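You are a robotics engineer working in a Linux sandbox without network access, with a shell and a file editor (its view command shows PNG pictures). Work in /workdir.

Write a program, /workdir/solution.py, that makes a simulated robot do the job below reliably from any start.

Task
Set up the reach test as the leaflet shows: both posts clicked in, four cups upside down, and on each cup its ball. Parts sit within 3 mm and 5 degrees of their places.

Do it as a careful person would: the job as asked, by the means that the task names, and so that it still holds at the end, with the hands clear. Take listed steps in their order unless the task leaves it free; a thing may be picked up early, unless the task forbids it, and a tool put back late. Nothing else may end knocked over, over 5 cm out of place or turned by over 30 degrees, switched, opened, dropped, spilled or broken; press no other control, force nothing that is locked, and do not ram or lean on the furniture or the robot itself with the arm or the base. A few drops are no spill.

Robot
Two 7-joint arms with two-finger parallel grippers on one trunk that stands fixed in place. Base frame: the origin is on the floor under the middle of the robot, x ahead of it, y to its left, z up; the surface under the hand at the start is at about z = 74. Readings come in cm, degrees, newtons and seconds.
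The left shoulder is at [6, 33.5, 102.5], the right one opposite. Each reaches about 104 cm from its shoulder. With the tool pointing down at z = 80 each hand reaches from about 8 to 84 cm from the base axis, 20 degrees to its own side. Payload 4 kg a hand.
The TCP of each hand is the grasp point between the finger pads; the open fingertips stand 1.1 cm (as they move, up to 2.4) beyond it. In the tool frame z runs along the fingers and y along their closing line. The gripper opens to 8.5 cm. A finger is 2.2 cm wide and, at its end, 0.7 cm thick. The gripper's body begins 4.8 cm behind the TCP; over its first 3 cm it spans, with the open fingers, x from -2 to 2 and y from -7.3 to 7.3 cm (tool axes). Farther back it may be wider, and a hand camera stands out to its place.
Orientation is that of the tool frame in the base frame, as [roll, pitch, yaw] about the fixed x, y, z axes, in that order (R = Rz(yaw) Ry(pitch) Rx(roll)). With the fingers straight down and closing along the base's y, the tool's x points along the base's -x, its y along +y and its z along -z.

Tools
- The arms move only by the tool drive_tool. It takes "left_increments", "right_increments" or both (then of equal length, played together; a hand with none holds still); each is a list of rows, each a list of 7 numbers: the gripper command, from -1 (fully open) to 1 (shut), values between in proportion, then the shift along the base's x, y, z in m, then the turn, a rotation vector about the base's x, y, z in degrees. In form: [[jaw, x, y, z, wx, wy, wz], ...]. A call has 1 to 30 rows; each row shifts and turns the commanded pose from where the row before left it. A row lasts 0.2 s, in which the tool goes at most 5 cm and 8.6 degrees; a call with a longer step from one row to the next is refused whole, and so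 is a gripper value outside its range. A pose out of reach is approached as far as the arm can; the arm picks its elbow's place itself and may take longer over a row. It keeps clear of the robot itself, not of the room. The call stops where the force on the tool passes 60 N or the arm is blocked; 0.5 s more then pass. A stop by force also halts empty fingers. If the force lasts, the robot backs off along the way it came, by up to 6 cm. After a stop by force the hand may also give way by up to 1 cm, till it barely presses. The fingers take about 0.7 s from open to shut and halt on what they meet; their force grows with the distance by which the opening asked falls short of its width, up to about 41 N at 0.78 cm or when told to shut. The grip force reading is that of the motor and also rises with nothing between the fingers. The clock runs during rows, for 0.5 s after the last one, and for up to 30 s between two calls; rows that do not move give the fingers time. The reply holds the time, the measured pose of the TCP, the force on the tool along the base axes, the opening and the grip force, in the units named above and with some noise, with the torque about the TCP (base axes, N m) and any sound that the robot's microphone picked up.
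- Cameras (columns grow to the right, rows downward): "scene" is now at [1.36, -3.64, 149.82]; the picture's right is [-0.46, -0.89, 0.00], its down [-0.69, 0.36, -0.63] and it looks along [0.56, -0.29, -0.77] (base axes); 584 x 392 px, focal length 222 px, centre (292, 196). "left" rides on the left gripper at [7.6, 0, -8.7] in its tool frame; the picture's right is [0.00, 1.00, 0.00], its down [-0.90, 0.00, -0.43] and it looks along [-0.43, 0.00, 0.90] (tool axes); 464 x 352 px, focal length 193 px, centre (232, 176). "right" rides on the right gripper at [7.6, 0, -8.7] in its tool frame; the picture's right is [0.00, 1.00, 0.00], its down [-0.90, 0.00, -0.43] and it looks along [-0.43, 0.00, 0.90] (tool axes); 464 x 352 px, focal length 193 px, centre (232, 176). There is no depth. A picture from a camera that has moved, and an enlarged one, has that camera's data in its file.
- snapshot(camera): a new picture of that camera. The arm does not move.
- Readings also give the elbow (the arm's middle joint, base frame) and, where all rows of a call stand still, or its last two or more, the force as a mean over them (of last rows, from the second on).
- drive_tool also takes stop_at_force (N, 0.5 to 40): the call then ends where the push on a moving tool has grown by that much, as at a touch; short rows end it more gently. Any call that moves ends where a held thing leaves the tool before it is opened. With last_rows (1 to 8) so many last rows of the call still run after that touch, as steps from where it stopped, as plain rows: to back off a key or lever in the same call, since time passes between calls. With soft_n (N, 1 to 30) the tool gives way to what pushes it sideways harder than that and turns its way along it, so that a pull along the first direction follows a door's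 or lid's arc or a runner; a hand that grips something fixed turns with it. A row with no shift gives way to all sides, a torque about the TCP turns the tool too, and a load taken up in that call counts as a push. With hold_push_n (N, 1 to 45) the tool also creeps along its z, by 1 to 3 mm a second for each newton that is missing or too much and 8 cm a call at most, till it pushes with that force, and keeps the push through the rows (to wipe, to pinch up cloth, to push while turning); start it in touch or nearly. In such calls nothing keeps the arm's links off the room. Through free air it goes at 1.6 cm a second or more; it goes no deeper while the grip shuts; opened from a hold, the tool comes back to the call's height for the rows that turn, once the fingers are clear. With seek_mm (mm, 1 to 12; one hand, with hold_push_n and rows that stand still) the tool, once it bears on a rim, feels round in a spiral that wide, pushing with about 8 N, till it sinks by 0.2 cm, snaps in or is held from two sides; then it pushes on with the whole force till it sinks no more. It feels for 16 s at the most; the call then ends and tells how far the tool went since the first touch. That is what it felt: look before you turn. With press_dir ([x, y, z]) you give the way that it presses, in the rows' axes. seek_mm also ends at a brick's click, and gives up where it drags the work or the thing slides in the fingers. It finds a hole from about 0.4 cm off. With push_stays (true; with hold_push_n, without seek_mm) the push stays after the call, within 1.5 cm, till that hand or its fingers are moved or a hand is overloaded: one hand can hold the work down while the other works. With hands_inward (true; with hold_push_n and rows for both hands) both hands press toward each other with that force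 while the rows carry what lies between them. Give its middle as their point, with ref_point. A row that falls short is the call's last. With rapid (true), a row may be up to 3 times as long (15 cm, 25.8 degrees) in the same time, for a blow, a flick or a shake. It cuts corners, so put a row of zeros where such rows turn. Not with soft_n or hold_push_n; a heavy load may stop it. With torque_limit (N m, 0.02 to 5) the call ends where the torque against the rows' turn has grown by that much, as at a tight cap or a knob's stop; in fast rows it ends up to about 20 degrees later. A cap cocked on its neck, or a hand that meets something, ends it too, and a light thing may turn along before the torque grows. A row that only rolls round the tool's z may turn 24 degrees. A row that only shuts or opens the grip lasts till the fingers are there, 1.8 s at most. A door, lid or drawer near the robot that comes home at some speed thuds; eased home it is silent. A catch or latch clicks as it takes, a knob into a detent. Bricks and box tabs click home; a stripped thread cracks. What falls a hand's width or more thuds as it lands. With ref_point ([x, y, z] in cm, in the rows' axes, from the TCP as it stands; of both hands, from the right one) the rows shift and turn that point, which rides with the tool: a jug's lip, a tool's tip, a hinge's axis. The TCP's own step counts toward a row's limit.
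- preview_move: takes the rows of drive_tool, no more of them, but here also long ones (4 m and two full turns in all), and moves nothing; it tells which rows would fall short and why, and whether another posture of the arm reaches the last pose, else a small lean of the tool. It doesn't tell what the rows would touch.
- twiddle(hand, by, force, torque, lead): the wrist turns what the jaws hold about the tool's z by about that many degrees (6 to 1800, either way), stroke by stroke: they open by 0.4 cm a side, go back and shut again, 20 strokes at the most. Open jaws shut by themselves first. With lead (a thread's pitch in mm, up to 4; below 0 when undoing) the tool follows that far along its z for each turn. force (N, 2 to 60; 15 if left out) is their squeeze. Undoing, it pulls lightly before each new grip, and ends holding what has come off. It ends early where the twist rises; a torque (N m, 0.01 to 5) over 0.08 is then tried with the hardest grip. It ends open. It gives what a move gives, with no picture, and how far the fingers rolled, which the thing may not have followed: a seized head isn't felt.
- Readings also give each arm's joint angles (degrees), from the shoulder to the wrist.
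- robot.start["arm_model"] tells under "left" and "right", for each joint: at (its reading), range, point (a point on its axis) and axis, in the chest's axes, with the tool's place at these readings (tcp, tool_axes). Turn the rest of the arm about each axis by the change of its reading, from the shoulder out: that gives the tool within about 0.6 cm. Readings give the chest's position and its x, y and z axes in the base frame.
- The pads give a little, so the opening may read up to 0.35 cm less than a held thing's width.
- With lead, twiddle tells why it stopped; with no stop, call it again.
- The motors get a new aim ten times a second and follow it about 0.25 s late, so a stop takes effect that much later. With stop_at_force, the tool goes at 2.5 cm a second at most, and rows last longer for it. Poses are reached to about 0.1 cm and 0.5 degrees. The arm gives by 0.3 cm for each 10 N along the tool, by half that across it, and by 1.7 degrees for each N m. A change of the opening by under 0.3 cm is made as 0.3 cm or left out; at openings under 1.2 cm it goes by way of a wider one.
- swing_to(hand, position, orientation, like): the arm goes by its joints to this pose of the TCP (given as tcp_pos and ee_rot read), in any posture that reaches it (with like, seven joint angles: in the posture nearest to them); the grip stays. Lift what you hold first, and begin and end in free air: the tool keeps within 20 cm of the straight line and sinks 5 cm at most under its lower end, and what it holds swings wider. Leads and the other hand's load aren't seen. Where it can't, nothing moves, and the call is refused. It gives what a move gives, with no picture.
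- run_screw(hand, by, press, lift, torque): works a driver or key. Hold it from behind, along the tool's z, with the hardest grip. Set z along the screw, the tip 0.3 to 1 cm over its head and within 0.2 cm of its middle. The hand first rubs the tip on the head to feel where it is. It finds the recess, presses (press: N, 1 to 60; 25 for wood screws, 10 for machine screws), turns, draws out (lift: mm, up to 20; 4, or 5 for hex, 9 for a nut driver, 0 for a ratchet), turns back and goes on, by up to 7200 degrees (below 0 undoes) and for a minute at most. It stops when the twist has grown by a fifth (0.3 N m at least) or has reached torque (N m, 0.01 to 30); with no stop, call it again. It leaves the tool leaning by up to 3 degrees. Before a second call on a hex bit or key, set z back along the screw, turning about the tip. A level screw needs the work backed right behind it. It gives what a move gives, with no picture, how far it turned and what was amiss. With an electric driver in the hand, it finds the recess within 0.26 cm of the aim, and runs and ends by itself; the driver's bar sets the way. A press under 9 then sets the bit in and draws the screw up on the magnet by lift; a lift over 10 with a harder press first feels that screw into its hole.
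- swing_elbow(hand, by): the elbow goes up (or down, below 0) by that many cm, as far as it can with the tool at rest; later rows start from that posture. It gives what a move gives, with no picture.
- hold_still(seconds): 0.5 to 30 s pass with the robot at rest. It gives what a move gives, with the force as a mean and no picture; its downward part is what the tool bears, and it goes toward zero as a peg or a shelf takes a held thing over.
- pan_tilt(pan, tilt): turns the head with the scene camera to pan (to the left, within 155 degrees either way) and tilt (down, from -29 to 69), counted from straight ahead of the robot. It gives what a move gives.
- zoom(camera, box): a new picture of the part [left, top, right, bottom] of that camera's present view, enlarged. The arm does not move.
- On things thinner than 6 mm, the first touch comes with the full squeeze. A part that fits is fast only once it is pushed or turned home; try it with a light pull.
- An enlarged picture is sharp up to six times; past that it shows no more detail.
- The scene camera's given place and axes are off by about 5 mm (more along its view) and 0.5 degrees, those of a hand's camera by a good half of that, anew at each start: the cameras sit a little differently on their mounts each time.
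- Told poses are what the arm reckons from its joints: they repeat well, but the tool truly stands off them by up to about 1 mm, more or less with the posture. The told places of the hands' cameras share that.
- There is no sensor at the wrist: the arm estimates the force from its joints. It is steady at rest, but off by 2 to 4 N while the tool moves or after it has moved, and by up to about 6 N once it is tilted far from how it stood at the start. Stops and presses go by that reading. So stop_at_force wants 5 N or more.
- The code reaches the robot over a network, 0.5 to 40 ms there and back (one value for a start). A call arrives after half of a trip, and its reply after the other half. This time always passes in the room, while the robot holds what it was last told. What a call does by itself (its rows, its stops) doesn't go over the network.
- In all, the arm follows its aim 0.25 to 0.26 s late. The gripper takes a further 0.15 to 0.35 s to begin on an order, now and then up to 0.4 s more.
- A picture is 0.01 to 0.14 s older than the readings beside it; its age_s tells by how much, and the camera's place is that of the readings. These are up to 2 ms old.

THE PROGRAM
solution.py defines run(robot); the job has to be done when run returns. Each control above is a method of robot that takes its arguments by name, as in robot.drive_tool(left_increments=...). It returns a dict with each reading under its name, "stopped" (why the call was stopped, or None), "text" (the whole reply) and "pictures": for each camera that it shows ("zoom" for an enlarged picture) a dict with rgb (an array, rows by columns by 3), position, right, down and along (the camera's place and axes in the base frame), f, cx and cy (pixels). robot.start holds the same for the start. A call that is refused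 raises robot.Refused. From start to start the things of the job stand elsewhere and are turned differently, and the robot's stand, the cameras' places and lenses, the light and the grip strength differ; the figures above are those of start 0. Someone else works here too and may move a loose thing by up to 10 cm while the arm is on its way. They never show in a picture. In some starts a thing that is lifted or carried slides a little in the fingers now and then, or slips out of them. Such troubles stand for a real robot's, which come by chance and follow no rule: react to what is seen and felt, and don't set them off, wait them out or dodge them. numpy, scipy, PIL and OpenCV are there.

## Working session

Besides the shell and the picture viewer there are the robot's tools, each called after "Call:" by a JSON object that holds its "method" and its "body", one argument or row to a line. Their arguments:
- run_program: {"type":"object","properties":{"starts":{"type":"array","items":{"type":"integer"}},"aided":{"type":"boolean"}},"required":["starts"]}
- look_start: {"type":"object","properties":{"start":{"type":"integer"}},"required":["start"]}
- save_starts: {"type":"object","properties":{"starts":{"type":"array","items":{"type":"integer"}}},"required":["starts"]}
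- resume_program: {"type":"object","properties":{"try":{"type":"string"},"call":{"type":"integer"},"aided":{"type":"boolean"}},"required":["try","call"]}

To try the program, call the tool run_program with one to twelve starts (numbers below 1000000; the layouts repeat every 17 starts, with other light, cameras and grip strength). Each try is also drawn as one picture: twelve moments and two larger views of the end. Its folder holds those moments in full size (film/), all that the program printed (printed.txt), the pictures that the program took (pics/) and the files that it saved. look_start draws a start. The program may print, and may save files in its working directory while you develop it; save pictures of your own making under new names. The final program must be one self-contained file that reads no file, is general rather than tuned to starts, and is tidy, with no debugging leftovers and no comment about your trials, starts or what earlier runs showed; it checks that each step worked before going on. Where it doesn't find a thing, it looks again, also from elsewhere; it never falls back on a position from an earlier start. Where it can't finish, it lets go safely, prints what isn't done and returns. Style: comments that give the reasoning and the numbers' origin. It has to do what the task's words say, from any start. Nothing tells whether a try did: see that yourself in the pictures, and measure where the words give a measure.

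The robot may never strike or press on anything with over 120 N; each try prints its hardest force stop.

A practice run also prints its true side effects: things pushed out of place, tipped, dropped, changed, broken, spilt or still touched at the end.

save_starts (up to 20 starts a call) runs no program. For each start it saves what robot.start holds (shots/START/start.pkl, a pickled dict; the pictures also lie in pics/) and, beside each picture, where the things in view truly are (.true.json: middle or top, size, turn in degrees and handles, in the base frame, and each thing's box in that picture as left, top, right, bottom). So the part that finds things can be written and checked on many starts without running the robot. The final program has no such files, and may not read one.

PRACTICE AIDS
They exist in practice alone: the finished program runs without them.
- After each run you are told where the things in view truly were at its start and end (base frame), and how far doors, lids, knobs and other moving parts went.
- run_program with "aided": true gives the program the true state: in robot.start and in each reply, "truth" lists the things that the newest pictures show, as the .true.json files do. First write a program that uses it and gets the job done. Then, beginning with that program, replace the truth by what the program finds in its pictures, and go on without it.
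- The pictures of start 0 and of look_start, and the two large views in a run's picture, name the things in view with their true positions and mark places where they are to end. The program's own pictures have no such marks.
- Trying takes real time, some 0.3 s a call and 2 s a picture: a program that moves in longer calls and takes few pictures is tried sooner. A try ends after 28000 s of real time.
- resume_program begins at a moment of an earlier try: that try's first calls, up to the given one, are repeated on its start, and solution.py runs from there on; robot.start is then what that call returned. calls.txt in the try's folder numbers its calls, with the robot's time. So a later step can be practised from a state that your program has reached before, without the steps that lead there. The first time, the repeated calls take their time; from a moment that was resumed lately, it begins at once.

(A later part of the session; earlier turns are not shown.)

View /workdir/runs/065_start357/film.png

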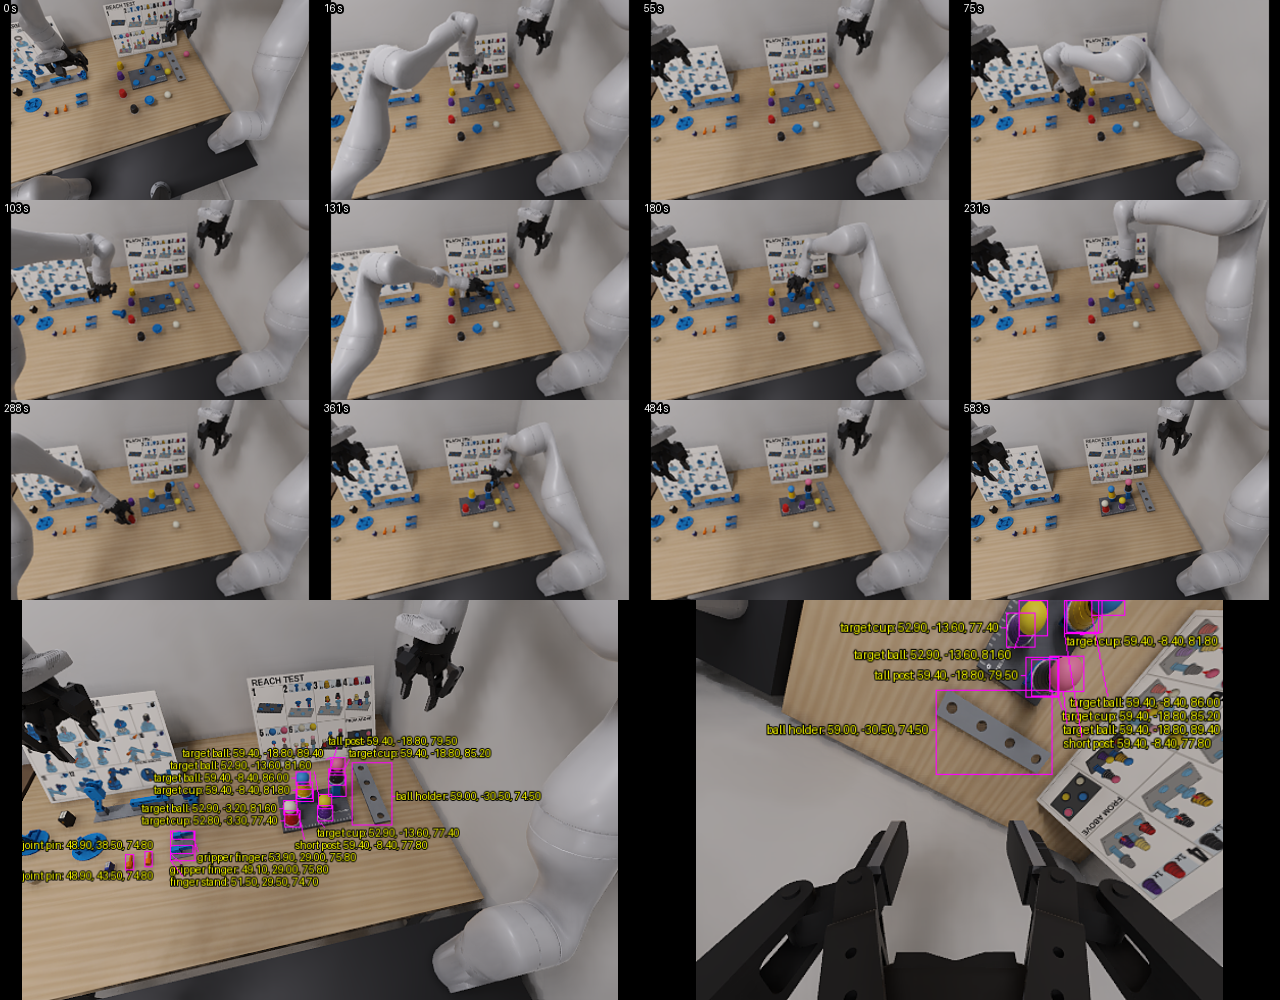

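```bash
cd /workdir && sed -n 1,520p solution.py
```

```text
"""Set up the reach test: two posts clicked into the plate, four cups upside down, a ball on each.

The program knows the kit's shapes, but not where anything is. It first fits the plate's place and
the cameras' mounts to views of the plate. Then it repeats, in the leaflet's order:

1. With both arms aside, find all parts from the head, and check those that are already placed.
2. Choose the hand, grasp and elbow posture with the most room, both for picking and for placing.
   A part that can't go straight to its seat is first pushed free, or put down in a better way.
3. Look again from above the part and with the fingers round it, then grip it.
4. Over the seat, measure the part in the hand and the seat in one picture, lower it gently and
   look again. Only then is a post pressed home and tried with a light pull, or the rest let go.

Whatever goes wrong (a part has moved, slid or fallen) leads back to step 1.
Units are cm, degrees and newtons; poses are 4 x 4 matrices in the base frame.
"""
import re
from collections import namedtuple
from itertools import cycle, product

import cv2
import numpy as np
from scipy import ndimage
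from scipy.spatial.distance import cdist
from scipy.spatial.transform import Rotation


# ---------------------------------------------------------------- small geometry

def unit(v):
    v = np.asarray(v, float)
    return v / np.maximum(np.linalg.norm(v, axis=-1, keepdims=True), 1e-12)


def turn(rotvec):
    """Rotation matrix of a rotation vector in degrees."""
    return Rotation.from_rotvec(np.asarray(rotvec, float), degrees=True).as_matrix()


def turn_between(a, b):
    """Rotation vector (degrees, base axes) that takes orientation a to b."""
    return Rotation.from_matrix(b @ np.swapaxes(a, -1, -2)).as_rotvec(degrees=True)


def about(axis, degrees):
    """Rotation matrices about x (0), y (1) or z (2) for an array of angles."""
    t = np.radians(np.asarray(degrees, float))
    m = np.zeros(t.shape + (3, 3))
    i, j = (axis + 1) % 3, (axis + 2) % 3
    m[..., axis, axis] = 1
    m[..., i, i] = m[..., j, j] = np.cos(t)
    m[..., j, i] = np.sin(t)
    m[..., i, j] = -np.sin(t)
    return m


def pose(position, rotation=np.eye(3)):
    """4 x 4 pose, or an array of them."""
    position, rotation = np.asarray(position, float), np.asarray(rotation, float)
    m = np.zeros(np.broadcast_shapes(position.shape[:-1], rotation.shape[:-2]) + (4, 4))
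    m[..., :3, :3], m[..., :3, 3], m[..., 3, 3] = rotation, position, 1
    return m


def shifted(p, by):
    p = np.array(p)
    p[..., :3, 3] += by
    return p


def apply(p, points):
    """Points (n x 3) given in the frame of pose(s) p, in the outer frame."""
    return np.asarray(points, float) @ np.swapaxes(p[..., :3, :3], -1, -2) + p[..., None, :3, 3]


def differ(a, b, cm, degrees):
    """Whether two poses are farther apart than this."""
    return (np.linalg.norm(a[:3, 3] - b[:3, 3]) > cm
            or np.linalg.norm(turn_between(a[:3, :3], b[:3, :3])) > degrees)


def wrap(degrees, period=360):
    return (np.asarray(degrees) + period / 2) % period - period / 2


def angle(a, b):
    return np.degrees(np.arccos(np.clip(np.sum(unit(a) * unit(b), -1), -1, 1)))


def heading_of(v):
    return np.degrees(np.arctan2(v[1], v[0]))


UP = np.array([0.0, 0.0, 1.0])
POINT_DOWN = np.diag([-1.0, 1.0, -1.0])     # fingers down, camera on the robot's side


# ---------------------------------------------------------------- arm kinematics

class Arm:
    """Shoulder, elbow and wrist of one arm, from robot.start["arm_model"].

    The joints' side offsets (under 0.7 cm) are left out: this model only chooses postures and
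    judges clearances; the robot itself solves for the exact pose.
    """

    def __init__(self, model, chest):
        points, axes = np.array(model["point"]), unit(model["axis"])
        tcp, tool = np.array(model["tcp"]), np.array(model["tool_axes"]).T
        for j, at in enumerate(model["at"]):    # unwind to all-zero readings: arm straight up
            back = turn(-at * axes[j])
            points[j + 1:] = (points[j + 1:] - points[j]) @ back.T + points[j]
            axes[j + 1:] = axes[j + 1:] @ back.T
            tcp, tool = back @ (tcp - points[j]) + points[j], back @ tool
        self.sign = np.sign(axes.sum(1))
        self.shoulder = points[1] + chest
        self.upper, self.fore, self.hand = np.diff([points[1, 2], points[3, 2], points[5, 2], tcp[2]])
        self.tool = np.round(tool)
        self.low, self.high = np.array(model["range"], float).T
        # Keep joints 2, 4 and 6 bent, off their singular postures, and the camera off the forearm.
        self.low[1::2], self.high[5] = (2, 20, 4), 112

    def forward(self, q):
        """Elbow, wrist and tool pose for joint readings q (... x 7)."""
        a = np.asarray(q, float) * self.sign
        r = about(2, a[..., 0]) @ about(1, a[..., 1])
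        elbow = self.shoulder + self.upper * r[..., 2]
        r = r @ about(2, a[..., 2]) @ about(1, a[..., 3])
        wrist = elbow + self.fore * r[..., 2]
        r = r @ about(2, a[..., 4]) @ about(1, a[..., 5]) @ about(2, a[..., 6])
        return elbow, wrist, pose(wrist + self.hand * r[..., 2], r @ self.tool)

    def _circle(self, wrist):
        line = unit(wrist - self.shoulder)
        top = unit(UP - line * line[..., 2:])
        return line, top, np.cross(top, line)

    def swivel(self, q):
        """Where the elbow is on its circle: 0 at the top, positive to the left."""
        elbow, wrist, _ = self.forward(q)
        _, top, left = self._circle(wrist)
        out = elbow - self.shoulder
        return np.degrees(np.arctan2(np.sum(out * left, -1), np.sum(out * top, -1)))

    def inverse(self, tool, swivel):
        """Joint readings for tool pose(s), with joints 2, 4 and 6 bent forward; NaN out of reach."""
        wrist = tool[..., :3, 3] - self.hand * tool[..., :3, 2]
        reach = np.linalg.norm(wrist - self.shoulder, axis=-1, keepdims=True)
        line, top, left = self._circle(wrist)
        along = (self.upper ** 2 - self.fore ** 2 + reach ** 2) / (2 * reach)
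        radius = np.sqrt(np.maximum(self.upper ** 2 - along ** 2, 0))
        s = np.radians(np.asarray(swivel, float))[..., None]
        upper = along * line + radius * (np.cos(s) * top + np.sin(s) * left)
        angles, r = [], np.eye(3)
        for link in (upper, wrist - self.shoulder - upper, tool[..., :3, 2]):
            v = unit(np.einsum("...ji,...j->...i", r, link))
            angles += [np.degrees(np.arctan2(v[..., 1], v[..., 0])), angle(v, UP)]
            r = r @ about(2, angles[-2]) @ about(1, angles[-1])
        rest = np.swapaxes(r, -1, -2) @ tool[..., :3, :3] @ self.tool.T
        angles.append(np.degrees(np.arctan2(rest[..., 1, 0], rest[..., 0, 0])))
        return np.where(radius > 0, np.stack(angles, -1) * self.sign, np.nan)

    def slack(self, q):
        """Degrees left to the nearest end of a joint's range (-99 out of reach)."""
        return np.nan_to_num(np.minimum(q - self.low, self.high - q).min(-1), nan=-99)


# ---------------------------------------------------------------- the kit (cm, measured in pictures)

def lathe(profile, at=(0, 0), sides=48):
    """Corners of a convex solid of revolution from (radius, z) pairs."""
    a = np.arange(sides) * 2 * np.pi / sides
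    return np.concatenate([np.c_[at[0] + r * np.cos(a), at[1] + r * np.sin(a), np.full(sides, z)]
                           for r, z in profile])


def square(profile, at=(0, 0), bevel=0.06):
    """Corners of a square bar with bevelled edges from (half width, z) pairs."""
    return np.array([[at[0] + i * (r - bevel * k), at[1] + j * (r - bevel * (1 - k)), z]
                     for r, z in profile for i in (-1, 1) for j in (-1, 1) for k in (0, 1)])


class Shape:
    """A part as it stands when placed, z up. Its origin is the point on its axis where it is
    gripped, `foot` above its lower end; the heights that are given count from that end.

    solids: convex pieces of what shows in the part's colour; bulk: (radius, from, to) cylinders that
    enclose it; twins: the turns that leave it alike; rests: the tilts in which it can rest on the
    table; seat: where the next part stands on it; waist: where it is gripped when its top is down;
    width: the most that it measures between the pads; depth: how far the fingertips reach past its
    axis; squeeze: how much less than its width the fingers are asked for (None: shut); give: the
    share by which it then flattens.
    """

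    def __init__(self, kind, solids, bulk, twins, rests, foot, seat, waist, width, depth,
                 squeeze=None, give=0.0):
        self.kind, self.rests, self.foot, self.seat, self.waist = kind, rests, foot, seat - foot, waist - foot
        self.width, self.depth, self.squeeze, self.give = width, depth, squeeze, give
        self.twins = pose(np.zeros(3), twins.reshape(-1, 3, 3))
        self.solids = [solid - foot * UP for solid in solids]
        self.bulk = np.array(bulk, float) - [0, foot, foot]
        self.lip = [lathe([(2.42, 0), (2.5, 0.08), (2.42, 0.16)]) - foot * UP] if kind == "cup" else []
        self.hull = np.concatenate(self.solids + self.lip)

    def span(self, in_hand):
        """Its width between the 2.2 cm wide pads, when it lies so in the tool frame."""
        x, y, z = apply(in_hand, self.hull).T
        return np.ptp(y[(np.abs(x) < 1.1) & (z < fingertip(self.width))])

    def held(self, place, tool):
        """Its pose in the tool frame. A ball has no axis, so it is given the tool's."""
        in_hand = np.linalg.inv(tool) @ place
        return pose(in_hand[:3, 3], POINT_DOWN) if self.kind == "ball" else in_hand

    def resting(self, xy, level, heading=0.0, tilt=0.0, roll=0.0):
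        r = about(2, heading) @ about(1, tilt) @ about(2, roll)
        return pose([xy[0], xy[1], level - (self.hull @ r[2]).min()], r)

    def distance(self, place, points):
        local = (points - place[:3, 3]) @ place[:3, :3]
        if self.kind == "ball":
            return np.linalg.norm(local, axis=-1) - self.foot
        radius, z = np.hypot(local[..., 0], local[..., 1]), local[..., 2]
        return np.min([box_distance(radius - r, np.maximum(low - z, z - high))
                       for r, low, high in self.bulk], 0)

    def spheres(self):
        """(x, y, z, radius) rows that cover the part."""
        if self.kind == "ball":
            return np.array([[0, 0, 0, self.foot]])
        rings = lathe([(r - 0.3, z) for r, low, high in self.bulk for z in (low + 0.2, high - 0.2)], sides=8)
        return np.c_[rings, np.full(len(rings), 0.5)]


def box_distance(*beyond):
    """Signed distance to a box, from how far points lie beyond its faces along each axis."""
    beyond = np.array(beyond)
    return np.linalg.norm(np.maximum(beyond, 0), axis=0) + np.minimum(beyond.max(0), 0)


def post_shape(h):
    """A 2 cm peg, a 2.4 cm shank, a 5.4 cm disc and a cone that centres the cup. Lying, it rests on
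    the disc's rim and the peg's end."""
    return Shape("post",
                 [square([(0.86, 0), (1.0, 0.15), (1.0, 1.25)], bevel=0.0),
                  square([(1.13, 1.25), (1.19, 1.31), (1.19, h - 1.1)]),
                  lathe([(2.36, h - 1.31), (2.69, h - 1.1), (2.69, h - 0.8)]),
                  lathe([(2.1, h - 0.8), (1.69, h)])],
                 [(1.6, 0, h - 1.4), (2.7, h - 1.4, h - 0.8), (2.1, h - 0.8, h)], about(2, (0, 90, 180, 270)),
                 rests=(0, 90 - np.degrees(np.arctan(1.7 / (h - 1.25))), 180),
                 foot=h - 0.95, seat=h - 0.8, waist=h / 2 - 0.9, width=5.38, depth=1.5)


def slants(rolls, leans):
    """Rolls x leans of turns: the top tipped toward -x, then turned about z."""
    return about(2, rolls)[:, None] @ about(1, -np.asarray(leans))


ROLLS = np.arange(0, 360, 15)
SHORT_POST, TALL_POST = post_shape(5.2), post_shape(8.6)
# The ball sinks about 0.1 cm into the dimple in the 4.5 cm cup's bottom.
CUP = Shape("cup",
            [lathe([(np.interp(z, (0.1, 1.5, 3, 4.27, 4.42, 4.5), (2.23, 2.07, 1.82, 1.57, 1.5, 1.3)), z)
                    for z in np.arange(0.1, 4.55, 0.1)])],
            [(2.5, 0, 0.3), (2.25, 0.3, 1.5), (2.05, 1.5, 3), (1.85, 3, 4.5)], about(2, ROLLS),
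            rests=(0, 102, 180), foot=3.2, seat=4.4, waist=3.0, width=4.2, depth=1.0, squeeze=0.38, give=0.05)
BALL = Shape("ball",
             [lathe([(2 * np.sin(a), 2 - 2 * np.cos(a)) for a in np.linspace(0, np.pi, 21)], sides=40)],
             [(2, 0, 4)], slants(ROLLS, range(-30, 61, 15)),
             rests=(0,), foot=2.0, seat=4.0, waist=2.0, width=4.0, depth=1.15, squeeze=0.9, give=0.14)

TABLE_LEVEL = 74.0      # as told; the calibration refines it
# The plate's frame: origin in the middle of its top, x away from the ruler, y to the left.
PLATE_HALF, PLATE_THICK, SOCKET_DEPTH = (7.0, 11.0), 1.2, 1.22
SOCKETS, BOSSES = [(3.3, 2.6), (3.3, -7.8)], [(-3.3, 7.8), (-3.3, -2.6)]
PLATE_SLAB = np.array([[i * PLATE_HALF[0], j * PLATE_HALF[1], z]
                       for i in (-1, 1) for j in (-1, 1) for z in (0, -PLATE_THICK)])
PLATE_BLUE = ([square([(1.38, 0.0), (1.44, 0.06), (1.44, 1.17), (1.38, 1.23)], at) for at in SOCKETS]
              + [lathe([(2.05, -0.03), (1.79, 0.68)], at) for at in BOSSES])


class Part:
    def __init__(self, name, shape, colour, seat):
        self.name, self.shape, self.colour = name, shape, colour
        self.seat = seat        # a place on the plate, or the part that it stands on
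        self.pose = None        # where it was last seen
        self.placed = False
        self.redone = 0         # how often it was found out of its place
        self.troubles = 0       # how often a step with it failed
        self.shoves = 0         # how often it was pushed

    def goal(self, plate):
        if isinstance(self.seat, Part):
            return self.seat.goal(plate) @ pose((self.seat.shape.seat + self.shape.foot) * UP)
        return plate @ pose([*self.seat, self.shape.foot])

    def look(self, place, view):
        """Its solids and their colours from this view: a cup's lip and inside are pale."""
        shape, colours = self.shape, alike(self.colour)
        if shape.lip and (view.pose[:3, 3] - place[:3, 3]) @ place[:3, 2] < -shape.foot:
            return shape.solids + shape.lip, colours + ("pale",)
        return shape.solids, colours


def leaflet_steps():
    """The parts in the order of the leaflet's steps 2 to 6."""
    tall = Part("tall post", TALL_POST, "blue", SOCKETS[1])
    short = Part("short post", SHORT_POST, "blue", SOCKETS[0])
    cups = {colour: Part(colour + " cup", CUP, colour, seat) for colour, seat in
            (("yellow", short), ("black", tall), ("red", BOSSES[0]), ("purple", BOSSES[1]))}
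    balls = [Part(colour + " ball", BALL, colour, cups[cup]) for colour, cup in
             (("blue", "yellow"), ("pink", "black"), ("white", "red"), ("yellow", "purple"))]
    return [tall, short, *cups.values(), *balls]


# ---------------------------------------------------------------- the robot's bulk

FULL_OPEN = 8.53
CAMERA = pose([7.6, 0, -8.7], np.array([[0, 1, 0], [-0.903, 0, -0.43], [-0.43, 0, 0.903]]).T)


def fingertip(opening):
    """How far the tips stand beyond the TCP: they swing on 5.7 cm links, from 1.1 when open."""
    return np.sqrt(5.715 ** 2 - (opening / 2 - 0.5) ** 2) - 3.23


def hand_spheres(opening):
    """(x, y, z, radius) rows, tool frame, that cover the hand as the other hand's camera sees it."""
    y, tip = opening / 2, fingertip(opening)
    side = [(x, y + 0.35, tip - 0.33, 0.37) for x in (-0.8, -0.27, 0.27, 0.8)]                  # pad
    side += [(x, y + 0.6, tip - z, 0.65) for x in (-0.55, 0.55) for z in (1.1, 1.9, 2.7, 3.5)]
    for t in np.linspace(0, 1, 5):                                                              # links
        side += [(x, y + 2.4 + t * (3.5 - y), tip - 5.2 - 4.5 * t, 1.0) for x in (-0.6, 0.6)]
        side += [(x, y + 0.8 + t * (0.5 - y), tip - 4.4 - t * (3.1 + tip), 0.9) for x in (-1.1, 0, 1.1)]
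    side += [(0, 1.2, -6.8, 2.1), (0, 2.6, -8.6, 2.1),                                          # palm
             (-4.6, 0.8, -9.6, 2.0), (-4.6, 0.8, -11, 2.0), (5.9, 3, -15.2, 1.9)]               # boxes
    middle = [(8.1, 0, -9.9, 2.1), (5.2, 0, -11.4, 1.0), (5.9, 0, -15.2, 1.9)]                  # cameras
    middle += [(0, 0, z, 4.0) for z in (-12.5, -15.5, -19, -23, -27)]                           # wrist
    return np.r_[side, np.array(side) * [1, -1, 1, 1], middle]


def arm_spheres(arm, q):
    """Centres (... x n x 3) and radii of spheres that cover the links from the upper arm to the wrist."""
    elbow, wrist, _ = arm.forward(q)
    centres = ([arm.shoulder + t * (elbow - arm.shoulder) for t in (0.2, 0.4, 0.6, 0.8)]
               + [elbow + t * (wrist - elbow) for t in (0, 0.25, 0.5, 0.75, 1)])
    return np.stack(centres, -2), np.array([5.5, 5.5, 5.5, 6.5, 8.0, 6.5, 5.0, 5.0, 6.0])


# ---------------------------------------------------------------- pictures

# Hue (degrees), saturation and value ranges, once a camera's gains make the table top WOOD.
WOOD = np.array([180, 155, 119]) / 255
COLOURS = {
    "blue": [((190, 235), (0.27, 1), (0.08, 9))],
    "red": [((-8, 14), (0.3, 1), (0.15, 9))],
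    "pink": [((-40, -8), (0.25, 1), (0.2, 9))],
    "purple": [((250, 312), (0.25, 1), (0.1, 9))],
    "yellow": [((37, 65), (0.6, 1), (0.2, 9)), ((30, 65), (0.8, 1), (0.2, 9))],
    "white": [((36, 110), (0, 0.23), (0.45, 9))],
    "black": [((-45, 315), (0, 0.46), (0, 0.24)), ((10, 60), (0.25, 0.46), (0, 0.33))],     # mirrors the wood
    "pale": [((-45, 315), (0, 0.19), (0, 9))],
    "grey": [((-45, 315), (0, 0.13), (0.28, 0.66))],
    "wood": [((22, 44), (0.21, 0.56), (0.27, 9))],
}


def alike(colour):
    """The colours that a part's rim may show: in the light from the wood, pink turns red."""
    return ("pink", "red") if colour in ("pink", "red") else (colour,)


def sample(image, uv):
    """Bilinear samples of an image at pixel positions (... x 2); NaN outside it."""
    flat = uv.reshape(-1, 2).astype(np.float32)
    padded = np.resize(flat, (-(-len(flat) // 1024) or 1, 1024, 2))     # remap wants a small grid
    out = cv2.remap(image, padded, None, cv2.INTER_LINEAR, borderValue=(np.nan,) * 3)
    return out.reshape((-1,) + image.shape[2:])[:len(flat)].reshape(uv.shape[:-1] + image.shape[2:])


class View:
    """One picture with its camera: `told` as the robot gives it, `pose` with the mount's error."""

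    def __init__(self, picture, gain=1.0, mount=np.eye(4)):
        axes = np.stack([picture["right"], picture["down"], picture["along"]], 1)
        self.told = pose(picture["position"], Rotation.from_matrix(axes).as_matrix())
        self.pose = self.told @ mount
        self.f, self.centre = picture["f"], np.array([picture["cx"], picture["cy"]]) - 0.5
        self.rgb = cv2.GaussianBlur(np.float32(picture["rgb"] * (gain / 255)), (0, 0), 0.8)
        self.size = np.array(self.rgb.shape[1::-1])
        self.hidden = np.zeros(self.rgb.shape[:2], np.uint8)    # where something is in the way
        self._hsv = cv2.cvtColor(self.rgb, cv2.COLOR_RGB2HSV)
        self._hsv[..., 0] = wrap(self._hsv[..., 0] - 135) + 135
        self._masks = {}

    def mask(self, colour):
        if colour not in self._masks:
            self._masks[colour] = np.float32(np.any([cv2.inRange(self._hsv, *np.array(bounds, float).T)
                                                     for bounds in COLOURS[colour]], 0))
        return self._masks[colour]

    def pixels(self, in_camera):
        return self.centre + self.f * in_camera[..., :2] / np.maximum(in_camera[..., 2:], 0.5)

    def project(self, points):
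        return self.pixels((np.asarray(points, float) - self.pose[:3, 3]) @ self.pose[:3, :3])

    def on_level(self, uv, z):
        """Where the pixels' rays meet the level z."""
        uv = np.asarray(uv, float)
        ray = np.concatenate([(uv - self.centre) / self.f, np.ones_like(uv[..., :1])], -1)
        ray = ray @ self.pose[:3, :3].T
        return self.pose[:3, 3] + ray * (z - self.pose[2, 3]) / np.minimum(ray[..., 2:], -1e-3)

    def silhouette(self, solids, place, grow=0.0):
        """Mask of the pixels that convex solids at this place cover, grown by `grow` cm."""
        out = np.zeros(self.hidden.shape, np.uint8)
        for solid in solids:
            local = apply(np.linalg.inv(self.pose) @ place, solid)
            local = local[local[:, 2] > 0.5]
            if len(local) > 2:
                hull = cv2.convexHull(np.int32(np.round(self.pixels(local))))
                cv2.fillConvexPoly(out, hull, 1)
                if grow:
                    width = min(int(2 * grow * self.f / local[:, 2].mean()) + 1, 200)
                    cv2.polylines(out, [hull], True, 1, width)
        return out

    def hide_spheres(self, centres, radii):
        local = (centres - self.pose[:3, 3]) @ self.pose[:3, :3]
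        across = unit(np.cross(local, UP + 1e-3))
        frames = np.stack([across, np.cross(unit(local), across), unit(local)], 1)
        for rim in local[:, None] + radii[:, None, None] * lathe([(1.05, 0)], sides=16) @ frames:
            if rim[:, 2].min() > 1:
                cv2.fillConvexPoly(self.hidden, np.int32(self.pixels(rim)), 1)

    def outline(self, solids, in_camera, spacing=4.0):
        """Points (model frame) along the silhouette of convex solids, and their outward normals."""
        hulls = []
        for solid in solids:
            uv = np.float32(self.pixels(apply(in_camera, solid)))
            order = cv2.convexHull(uv, returnPoints=False)[:, 0]
            corners, step = uv[order], np.roll(uv[order], -1, 0) - uv[order]
            hulls.append((solid[order], corners, step, unit(step[:, ::-1] * [1, -1])))
        points, normals = [], []
        for k, (vertices, corners, step, outward) in enumerate(hulls):
            run = np.r_[0, np.cumsum(np.linalg.norm(step, axis=1))]
            at = np.interp(np.linspace(0, run[-1], int(np.clip(run[-1] / spacing, 12, 300)), False)
                           + 1e-3, run, np.arange(len(run)))
            side = np.minimum(at.astype(int), len(corners) - 1)
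            part = (at - side)[:, None]
            uv = corners[side] + part * step[side]
            keep = np.ones(len(uv), bool)
            for _, other, _, out in hulls[:k] + hulls[k + 1:]:
                keep &= (uv @ out.T - np.sum(other * out, 1)).max(1) > 0.3
            points.append((vertices[side] * (1 - part) + np.roll(vertices, -1, 0)[side] * part)[keep])
            normals.append(outward[side][keep])
        return np.concatenate(points), np.concatenate(normals)

    def edges(self, colours, uv, normals, reach, scale):
        """How far along each normal the colours end (pixels, NaN if not within reach), and
        whether the place can be seen at all. `scale` is in pixels to a cm."""
        t = np.arange(-reach - 4.0, reach + 5)
        shown = np.where(self.hidden, np.float32(np.nan), np.max([self.mask(c) for c in colours], 0))
        inside = sample(shown, uv[:, None] + t[:, None] * normals[:, None])
        drop = np.nan_to_num(ndimage.correlate1d(inside, [1, 1, 1, 1, 0, -1, -1, -1, -1])[:, 4:-4]) / 4
        best = np.argmax(drop - 0.3 * np.abs(t[4:-4]) / reach, 1)
        rows = np.arange(len(uv))
        # Sheen and shade move the mask's border by up to 1 mm; the edge is the steepest step near it.
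        blur = 1.5 + 0.06 * scale
        around = np.arange(-np.ceil(2 * blur) - 1, np.ceil(2 * blur) + 1.1, 0.5)
        near = t[4:-4][best][:, None] + around
        rgb = sample(self.rgb, uv[:, None] + near[..., None] * normals[:, None])
        step = np.nan_to_num(np.linalg.norm(rgb[:, 4:] - rgb[:, :-4], axis=-1))
        peak = np.argmax((step * np.exp(-(around[2:-2] / blur) ** 2 / 2))[:, 2:-2], 1) + 2
        weight = np.maximum(step - 0.6 * step[rows, peak][:, None], 0) + 1e-9
        weight *= np.abs(np.arange(step.shape[1]) - peak[:, None]) <= 4
        offset = np.sum(weight * near[:, 2:-2], 1) / weight.sum(1)
        return np.where(drop[rows, best] > 0.6, offset, np.nan), np.isfinite(inside[:, reach:reach + 9]).all(1)

    def rim(self, uv, normals, reach):
        """As edges(), but blind to colour: the whole outline is shifted and grown till it meets the
        most sharp steps."""
        t = np.arange(-reach - 8.0, reach + 9)
        spots = uv[:, None] + t[:, None] * normals[:, None]
        hidden = ~(sample(np.float32(self.hidden), spots) == 0)
        rgb = np.log(np.nan_to_num(sample(self.rgb, spots)) + 0.05)
        step = np.linalg.norm(ndimage.gaussian_filter(rgb, (0.7, 0.7, 0), order=(0, 1, 0)), axis=-1)
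        # Against the steps around it, grain and soft shadows count about 1, a rim 2 to 4.
        sharp = step / (ndimage.uniform_filter1d(step, 17) + 0.002)
        sharp[ndimage.maximum_filter1d(hidden, 5)] = 0
        side, rows = np.linspace(-reach, reach, min(2 * reach + 1, 41)), np.arange(len(uv))
        moves = np.array(list(product(side, side, side[np.abs(side) <= reach / 4])))
        moves = moves[np.hypot(moves[:, 0], moves[:, 1]) <= reach]
        at = np.clip(np.rint(moves @ np.c_[normals, np.ones(len(uv))].T), -reach, reach).astype(int) + reach + 8
        near = at[np.minimum(sharp, 2.5)[rows, at].sum(1).argmax()][:, None] + np.arange(-3, 4)
        peak = near[rows, sharp[rows[:, None], near].argmax(1)]
        before, top, after = (step[rows, peak + k] for k in (-1, 0, 1))
        offset = t[peak] + np.clip((after - before) / np.maximum(4 * top - 2 * before - 2 * after, 1e-9), -1, 1)
        return np.where(sharp[rows, peak] > 1.6, offset, np.nan), ~hidden[:, reach + 4:reach + 13].any(1)


def fit(views, solids, colours, in_camera, spread, reach, start=0.0):
    """Fit a model's silhouette to the edges of its colours, in one or several views.

    in_camera(x, view) gives the model's pose in that camera for parameters x, which are expected
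    within `spread` of zero. Edges are first sought `reach` cm around, then ever nearer.
    Returns x; the support, which is the share of the visible outline that lies on an edge; the
    share that is visible; and the snugness, a support that also counts how closely it lies there.
    """
    spread = np.asarray(spread, float)
    x, support, snugness = np.zeros(len(spread)) + start, 0.0, 0.0
    # The white ball takes on the hue and shade of all around it, so it has no colour to go by.
    # Sheen hides the colour at the rims of cups and balls; only the blue parts are matt.
    rounds = [(cm, colours != ("white",)) for cm in (reach, *np.geomspace(reach, 0.1, 5))]
    if colours[0] not in ("blue", "white"):
        rounds += [(0.3, False)] * ("pale" in colours) + [(0.15, False), (0.1, False)]
    for cm, by_colour in rounds:
        matches, visible, total = [], 0, 0
        for view in views:
            place = in_camera(x, view)
```

```bash
cd /workdir && sed -n 521,960p solution.py
```

```text
            points, normals = view.outline(solids, place)
            local = apply(place, points)
            uv, scale = view.pixels(local), view.f / max(np.median(local[:, 2]), 1)
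            window = int(np.clip(cm * scale, 3, 90))
            offset, seen = (view.edges(colours, uv, normals, window + 2, scale) if by_colour
                            else view.rim(uv, normals, window))
            visible, total = visible + seen.sum(), total + len(seen)
            ok = np.isfinite(offset)
            matches.append((view, points[ok], normals[ok], np.sum(uv * normals, 1)[ok] + offset[ok],
                            np.full(ok.sum(), window / 4), np.full(ok.sum(), max(1.2, 0.09 * scale))))

        def misses(x):
            return np.concatenate([np.sum(v.pixels(apply(in_camera(x, v), p)) * n, 1) - at
                                   for v, p, n, at, _, _ in matches])

        noise = np.concatenate([m[4] for m in matches])
        for _ in range(3):
            miss = misses(x)
            slope = np.stack([(misses(x + d) - miss) * 1e3 for d in np.diag(spread) / 1e3], 1)
            # Cauchy weights; neighbouring points err alike, so 4 of them count as one.
            weight = 1 / (noise ** 2 + miss ** 2) / 4
            x = x - spread * np.linalg.solve(slope.T * weight @ slope + np.eye(len(x)),
                                             slope.T @ (weight * miss) + x / spread)
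        if cm < 0.11:
            off = np.abs(misses(x)) / np.concatenate([m[5] for m in matches])
            support = max(support, min(np.sum(off < 1) / max(visible, 1), 1.0))
            snugness = np.sum(np.maximum(1 - off ** 2, 0)) / max(visible, 1)
            if support < 0.3 and "pale" not in colours:     # the plate is pale too
                break       # it isn't there, and chance edges mustn't make it seem so
    return x, support, visible / max(total, 1), snugness


def nudge(x):
    """Pose from three shifts (cm) and three turns (degrees)."""
    return pose(x[:3], turn(x[3:6]))


def table_gain(picture, level):
    """Gains that turn this camera's view of the table top into WOOD."""
    view = View(picture)
    ahead = [[x, y, level] for x in range(30, 76) for y in range(-40, 31)]
    rgb = sample(view.rgb, view.project(ahead))
    r, g, b = rgb.T
    return WOOD / np.median(rgb[(r > 1.15 * b) & (g > 0.7 * r) & (g > 1.08 * b) & (r > 0.15)], 0)


# ---------------------------------------------------------------- the room

CELL = 0.25
GRID = np.stack(np.meshgrid(np.arange(10, 120, CELL), np.arange(-80, 70, CELL), indexing="ij"), -1)


def from_above(views, image_of, z):
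    """A mask of each view redrawn on GRID at height z; later views fill in what earlier ones miss."""
    points = np.dstack([GRID, np.full(GRID.shape[:2], z)])
    out = np.full(GRID.shape[:2], np.nan)
    for view in views:
        out = np.where(np.isnan(out), sample(np.float32(image_of(view)), view.project(points)), out)
    return out > 0.5


def at_cells(grid, xy):
    return sample(np.float32(grid), (xy[..., ::-1] - GRID[0, 0, ::-1]) / CELL)


def opened(mask, kernel):
    return cv2.morphologyEx(np.uint8(mask), cv2.MORPH_OPEN, np.uint8(kernel)) > 0


def patches(mask, area):
    """The connected patches of a GRID mask that are larger than `area` cm2."""
    count, labels, stats, _ = cv2.connectedComponentsWithStats(np.uint8(mask))
    return [labels == k for k in range(1, count) if stats[k, cv2.CC_STAT_AREA] * CELL ** 2 > area]


def filled(mask):
    return cv2.fillConvexPoly(np.zeros(mask.shape, np.uint8),
                              cv2.convexHull(cv2.findNonZero(np.uint8(mask))), 1) > 0


class Prism:
    """An obstacle with a footprint on GRID, a height and a lean away from the robot."""

    def __init__(self, footprint, level, height, lean=0.0):
        self.level, self.height, self.slope = level, height, np.tan(np.radians(lean))
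        spacing = (CELL * np.cos(np.radians(lean)), CELL)
        self.across = np.float32(ndimage.distance_transform_edt(~footprint, spacing)
                                 if footprint.any() else np.full(footprint.shape, 99))

    def distance(self, points):
        height = points[..., 2] - self.level
        across = at_cells(self.across, points[..., :2] - height[..., None] * [self.slope, 0])
        return box_distance(np.nan_to_num(across, nan=99), height - self.height)


class Room:
    """The table, the walls beside and behind it and what stands on it, from the head's pictures."""

    def __init__(self, views, level, plate=None):
        self.level, self.plate = level, plate
        wood = opened(from_above(views, lambda view: view.mask("wood"), level), np.ones((3, 3)))
        self.wood = np.any(patches(wood, 40), 0)
        self.table = filled(self.wood)
        # A wall rises from the table's right edge and one from its far edge; the near edge is open.
        # Each is the tangent, facing about that way, that passes nearest to the table's middle.
        spots, edges = GRID[self.table][::7], []
        for heading in (-90, 0, 180):
            normals = about(2, heading + np.arange(-15, 15.1, 0.5))[:, :2, 0]
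            extent = (spots @ normals.T).max(0)
            k = np.argmin(extent - normals @ spots.mean(0))
            edges.append((normals[k], extent[k]))
        *self.walls, self.near_edge = edges
        # What hides the wood for 30 x 10 cm, in the table's far half, is a leaflet on its stand:
        # 27 cm high, it leans back by about 30 degrees.
        covered = self._unexplained(views) & (GRID[..., 0] > spots[:, 0].mean())
        covered &= GRID @ self.walls[0][0] < self.walls[0][1]
        bars = [cv2.fillConvexPoly(np.zeros((91, 131), np.uint8),
                                   np.int32(cv2.boxPoints(((65, 45), (120, 40), heading))), 1)
                for heading in range(-24, 25, 4)]
        self.leaflets = np.any([opened(covered, bar) for bar in bars], 0)
        self.prisms = [Prism(self.leaflets, level, 28, lean=30)]

    def _unexplained(self, views):
        return ~self.wood & ~from_above(views, lambda view: view.hidden, self.level)

    def add_clutter(self, views):
        """Map all else that the views show on the table, outside their hidden areas."""
        free = self.table & ~self.leaflets
        # The grey ball holder is 1 cm high; the other kit's loose parts stay under 5 cm.
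        grey = from_above(views, lambda view: view.mask("grey") * (view.hidden == 0), self.level + 1)
        flat = np.zeros_like(free)
        for patch in patches(opened(grey & free, np.ones((4, 4))), 15):
            flat |= filled(patch)
        other = free & self._unexplained(views) & ~ndimage.binary_dilation(flat, iterations=7)
        self.prisms[1:] = [Prism(flat, self.level, 1.1), Prism(opened(other, np.ones((5, 5))), self.level, 5)]

    def plate_distance(self, points):
        local = (points - self.plate[:3, 3]) @ self.plate[:3, :3]
        x, y, z = np.moveaxis(local, -1, 0)
        return np.min([box_distance(abs(x) - PLATE_HALF[0], abs(y) - PLATE_HALF[1], z)]
                      + [box_distance(np.hypot(x - u, y - v) - 2.05, z - (1.25 if (u, v) in SOCKETS else 0.7))
                         for u, v in SOCKETS + BOSSES], 0)

    def distance(self, points):
        """From points to all but the table top and the kit's parts."""
        return np.min([extent - points[..., :2] @ normal for normal, extent in self.walls]
                      + [prism.distance(points) for prism in self.prisms]
                      + ([] if self.plate is None else [self.plate_distance(points)]), 0)

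    def peril(self, points):
        """How bad a fall at these points would be: a part may roll 28 cm, over the open edge, and
        for about 18 cm it is fast enough to upset things that aren't of this kit."""
        normal, extent = self.near_edge
        to_edge, to_clutter = extent - points[:, :2] @ normal, at_cells(self.prisms[-1].across, points[:, :2])
        return np.maximum(28 - to_edge, 0) + np.fmax(18 - to_clutter, 0)

    def floor(self, point):
        """The level that a loose part at this point rests on."""
        on_plate = (np.abs(apply(np.linalg.inv(self.plate), [point])[0, :2]) < PLATE_HALF).all()
        return self.level + PLATE_THICK * on_plate

    def open_table(self, points):
        """Whether a loose part can be there; what seems to lie behind a leaflet's foot is print."""
        table = self.table | np.roll(self.table, -10, 0)    # a part may overhang the near edge by 2.5 cm
        return at_cells(table & ~self.leaflets, points[..., :2]) > 0.5


# ---------------------------------------------------------------- finding things

def fit_resting(view, solids, colours, place, reach, propped=False):
    """Refine the pose of a resting thing: it may have slid and turned but, unless it is propped on
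    something, hardly risen or tipped."""
    def moved(x):
        return pose(place[:3, 3] + x[:3], turn(x[3:]) @ place[:3, :3])

    rise, tip = (1, 12) if propped else (0.2 * reach, 2 * reach)
    x, support, visible, _ = fit([view], solids, colours, lambda x, view: np.linalg.inv(view.pose) @ moved(x),
                                 [reach, reach, rise, tip, tip, 15], reach)
    return moved(x), support, visible


def fit_fallen(view, part, place, level, plain):
    """A part that fell may lie rolled, or propped on an edge. Such a fit near this place, or None:
    being freer, it must have clearly more support than the `plain` fit had."""
    if plain > 0.8 or part.shape is BALL:
        return None
    best, needed = None, max(plain + 0.15, 0.75)
    across = unit(np.cross(UP, place[:3, 2]))
    for tip, roll in product((0, 20, -20), (0, 30, -30) if part.shape.kind == "post" else (0,)):
        start = pose(place[:3, 3], turn(tip * across) @ place[:3, :3] @ about(2, roll))
        fitted, support, visible = fit_resting(view, *part.look(start, view), start, 1.0, propped=True)
        lowest = apply(fitted, part.shape.hull)[:, 2].min()
        if support > needed and visible > 0.5 and -0.5 < lowest - level < 3:
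            best, needed = (fitted, support, visible), support
    return best


def find_plate(view, level):
    """The plate, by its four blue seats on grey. Its ruler faces the worker."""
    top = level + PLATE_THICK
    blue = np.float32(from_above([view], lambda v: v.mask("blue"), top + 0.6))
    grey = np.float32(from_above([view], lambda v: v.mask("grey"), top))
    offsets = np.stack(np.mgrid[-56:57, -56:57], -1) * CELL
    best = (0, None)
    for heading in range(-45, 46, 3):
        local = offsets @ about(2, heading)[:2, :2]
        gap = np.linalg.norm(local[:, :, None] - (SOCKETS + BOSSES), axis=-1).min(-1)
        seats, slab = gap < 1.7, (gap > 2.6) & (np.abs(local) < PLATE_HALF).all(-1)
        score = cv2.filter2D(blue, -1, seats / seats.sum()) * cv2.filter2D(grey, -1, slab / slab.sum())
        cell = np.unravel_index(score.argmax(), score.shape)
        if score[cell] > best[0]:
            best = (score[cell], pose([*GRID[cell], top], about(2, heading)))
    if best[0] < 0.25:
        return None
    place, support, _ = fit_resting(view, PLATE_BLUE, ("blue",), best[1], 0.6)
    level_place = pose(view.on_level(view.project(place[:3, 3]), top), about(2, heading_of(place[:3, 0])))
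    return level_place if support > 0.5 else None


def slide(view, part, place, box):
    """Slide the part's silhouette, its origin within a box (left, top, width, height), to where it
    has the part's colours inside and others in a ring around: (score up to 1, pose)."""
    solids = part.look(place, view)[0]
    inside = view.silhouette(solids, place)
    ring = view.silhouette(solids, place, 0.5) - inside
    mouth = view.silhouette(solids[len(part.shape.solids):], place)
    wall = inside - mouth
    if not (wall.any() and ring.any()):
        return 0.0, place
    x, y, w, h = cv2.boundingRect(ring)
    origin = view.project(place[:3, 3]) - [x, y]
    cut = np.float32([[1, 0, int(origin[0]) - box[0]], [0, 1, int(origin[1]) - box[1]]])
    share = min(mouth.sum() / inside.sum(), 0.6)
    scores = 0
    for colour, area, weight in ((part.colour, wall, 1 - share), ("pale", mouth, share),
                                 (part.colour, ring, share - 1), ("pale", ring, -share)):
        if weight:
            # What is hidden abstains within the silhouette, and counts as background in the ring.
            votes = np.where(view.hidden, np.float32(-(area is ring)), 2 * view.mask(colour) - 1)
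            votes = cv2.warpAffine(votes, cut, (box[2] + w, box[3] + h))
            if area is wall:        # bridge the stripe of sheen along a lying cup
                votes = cv2.morphologyEx(votes, cv2.MORPH_CLOSE, np.ones((min(w, h) // 4,) * 2))
            template = np.float32(area[y:y + h, x:x + w]) / np.float32(area.sum())
            scores += weight / 2 * cv2.matchTemplate(votes, template, cv2.TM_CCORR)
    _, score, _, at = cv2.minMaxLoc(scores)
    return score, pose(view.on_level(np.add(at, box[:2]) + origin % 1, place[2, 3]), place[:3, :3])


def find_part(view, part, room):
    """Yield (quality from 0 to 1, pose) for the patches of a loose part's colour that it fits in one
    of its ways to rest, the likeliest patch first."""
    shape = part.shape
    ways = [(heading, tilt) for tilt in shape.rests for heading in
            (range(0, 360, 15) if 0 < tilt < 180 else (0, 30, 60) if shape.kind == "post" else (0,))]
    pixels = np.dstack(np.indices(view.hidden.shape)[::-1])
    possible = (view.hidden == 0) & room.open_table(view.on_level(pixels, room.level + 2))
    _, _, stats, middles = cv2.connectedComponentsWithStats(np.uint8(view.mask(part.colour) * possible))
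    candidates = []
    for stat, middle in zip(stats[1:], middles[1:]):
        spot = view.on_level(middle, room.level + 2)
        scale = view.f / np.linalg.norm(spot - view.pose[:3, 3])
        # Seen into its mouth, a cup shows only a sliver of its colour, up to 2 cm off its middle.
        least, margin = (0.5, int(2 * scale)) if shape is CUP else (3, 0)
        if stat[cv2.CC_STAT_AREA] > least * scale ** 2:
            box = stat[:4] + margin * np.array([-1, -1, 2, 2])
            matches = [slide(view, part, shape.resting(spot, room.floor(spot), *way), box) for way in ways]
            candidates.append(sorted(matches, key=lambda match: -match[0])[:6])
    for matches in sorted(candidates, key=lambda matches: -matches[0][0])[:4]:
        fits = [(score, fit_resting(view, *part.look(place, view), place, 0.6)) for score, place in matches]
        plain = max(result[1] for _, result in fits)
        fits += [(score, fit_fallen(view, part, place, room.level, plain))
                 for score, place in matches[:3] if score > 0.2]
        found = [((score + result[1]) / 2, result[0]) for score, result in fits if result
                 and score + result[1] > 1 and result[2] > 0.35 and room.open_table(result[0][:3, 3])]
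        if found:
            yield max(found, key=lambda result: result[0])


# ---------------------------------------------------------------- the robot

class Trouble(Exception):
    """A step didn't work; the message tells what was seen or felt."""


class Refusal(Trouble):
    """The robot refused a call; nothing has moved."""


class Lost(Trouble):
    """A part wasn't found anywhere on the table."""


class Link:
    """The robot's controls, and its newest readings."""

    def __init__(self, robot):
        self.robot, self.readings = robot, dict(robot.start)
        self.clicks = 0

    def call(self, control, **arguments):
        try:
            reply = getattr(self.robot, control)(**arguments)
        except self.robot.Refused as refusal:
            raise Refusal(f"{control} was refused: {refusal}") from refusal
        self.readings.update(reply)
        self.clicks += bool(re.search(r"heard:.*(snap|click)", reply.get("text", "")))
        return reply


class Camera:
    """A camera with its colour gains and, once calibrated, the error of its mount."""

    def __init__(self, link, name, carrier=lambda: np.eye(4)):
        self.link, self.name, self.carrier = link, name, carrier
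        picture = link.readings["pictures"][name]
        self.gain, self.mount = table_gain(picture, TABLE_LEVEL), np.eye(4)
        self._remember(picture)

    def _remember(self, picture):
        self.whole = View(picture)
        self.offset = np.linalg.inv(self.carrier()) @ self.whole.told

    def snapshot(self):
        picture = self.link.call("snapshot", camera=self.name)["pictures"][self.name]
        self._remember(picture)
        return View(picture, self.gain, self.mount)

    def zoom(self, points, margin):
        """An enlarged picture of these points and `margin` cm around them."""
        local = apply(np.linalg.inv(self.carrier() @ self.offset @ self.mount), points)
        size, border = self.whole.size, margin * self.whole.f / max(np.median(local[:, 2]), 1)
        uv = self.whole.pixels(local)
        low, high = np.clip([uv.min(0) - border, uv.max(0) + border], 0, size)
        box = size * np.clip(((high - low) / size).max(), 1 / 6, 1)
        corner = np.clip((low + high - box) / 2, 0, size - box)
        reply = self.link.call("zoom", camera=self.name, box=np.r_[corner, corner + box].tolist())
        return View(reply["pictures"]["zoom"], self.gain, self.mount)


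class Hand:
    def __init__(self, link, side):
        self.link, self.side = link, side
        self.outward = 1 if side == "left" else -1
        self.arm = Arm(link.readings["arm_model"][side], np.array(link.readings["chest position"]))
        self.camera = Camera(link, side, lambda: self.tool)
        self.asked = FULL_OPEN
        self.part = None        # what it holds
        self.in_hand = None     # that part's pose in the tool frame

    def read(self, name):
        return np.array(self.link.readings[f"{self.side}_{name}"], float)

    @property
    def tool(self):
        return pose(self.read("tcp_pos"), Rotation.from_euler("xyz", self.read("ee_rot"), True).as_matrix())

    @property
    def joints(self):
        return self.read("joint angles")

    @property
    def opening(self):
        return float(self.read("grip_width"))

    @property
    def grips(self):
        """Whether something keeps the fingers apart."""
        return self.opening > max(self.asked + 0.08, 1.5)

    def bulk(self):
        """Spheres (tool frame) that cover the hand and what it holds."""
        spheres = hand_spheres(self.opening)
        if self.part is None:
            return spheres
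        load = self.part.shape.spheres()
        return np.r_[spheres, np.c_[apply(self.in_hand, load[:, :3]), load[:, 3]]]

    def drive(self, rows=1, shift=(0, 0, 0), spin=(0, 0, 0), **options):
        """Equal rows that add up to this shift (cm) and turn (degrees)."""
        row = [1 - 2 * self.asked / FULL_OPEN, *np.divide(shift, 100 * rows), *np.divide(spin, rows)]
        return self.link.call("drive_tool", **{self.side + "_increments": [list(map(float, row))] * rows},
                              **options)

    def line(self, target, step=2.0, **options):
        """Move straight to a pose, `step` cm a row; returns why it stopped short, if it did."""
        tool = self.tool
        shift, spin = target[:3, 3] - tool[:3, 3], turn_between(tool[:3, :3], target[:3, :3])
        rows = int(np.clip(np.ceil(max(np.linalg.norm(shift) / step, np.linalg.norm(spin) / 5)), 1, 30))
        return self.drive(rows, shift, spin, **options)["stopped"]

    def move(self, target, step=2.0, **options):
        """A straight move that is meant to touch nothing. After a push the commanded pose lags
        behind the measured one, so the rest of the way may need a second go."""
        for _ in range(3):
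            stopped = self.line(target, step, **options)
            short = np.linalg.norm(self.tool[:3, 3] - target[:3, 3])
            if stopped or short < 0.12:
                break
        if stopped or short > 0.4:
            raise Trouble(f"the {self.side} hand ended {short:.1f} cm short ({stopped or 'not stopped'})")

    def swing(self, target, joints):
        stopped = self.link.call(
            "swing_to", hand=self.side, position=target[:3, 3].tolist(), like=joints.tolist(),
            orientation=Rotation.from_matrix(target[:3, :3]).as_euler("xyz", True).tolist())["stopped"]
        if stopped:
            raise Trouble(f"the {self.side} arm's swing was stopped: {stopped}")

    def grip(self, width):
        self.asked = float(np.clip(width, 0, FULL_OPEN))
        self.drive()

    def take(self, part):
        """Close the fingers on a part. Cups and balls are shells that crack at about 25 N, so they
        first get 5 to 14 N; where that is little, the gripper's least step, 0.3 cm, adds 6 to 13 N."""
        shape, in_hand = part.shape, part.shape.held(part.pose, self.tool)
        self.grip(shape.span(in_hand) - shape.squeeze if shape.squeeze else 0)
        if shape.squeeze and self.grips and self.read("grip_force") < 10:
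            self.grip(self.asked - 0.31)
        if not self.grips:
            raise Trouble(f"the fingers closed to {self.opening:.1f} cm")
        self.part, self.in_hand = part, in_hand


# ---------------------------------------------------------------- planning

HOVER = 6.0                             # the hand looks from this far above its work, then goes straight down
PLAY = 1.6                              # the fingers open this much wider than the part
SWIVELS = np.arange(-60, 61, 15)
LEANS = np.arange(-150, 151, 15)
# Costs of picking and placing: about 6 with room to spare, 17 with gaps of 2 or 3 mm, 50 with 1.5 mm.
AWKWARD, HOPELESS = 17, 50

# Poses for a part, the cost of getting on from each to its seat, and whether they are that seat.
Goals = namedtuple("Goals", "poses onward seated")
Grasp = namedtuple("Grasp", "cost hand tool swivel goals")
Route = namedtuple("Route", "cost crowding stops")


def grasps(shape, deepest):
```

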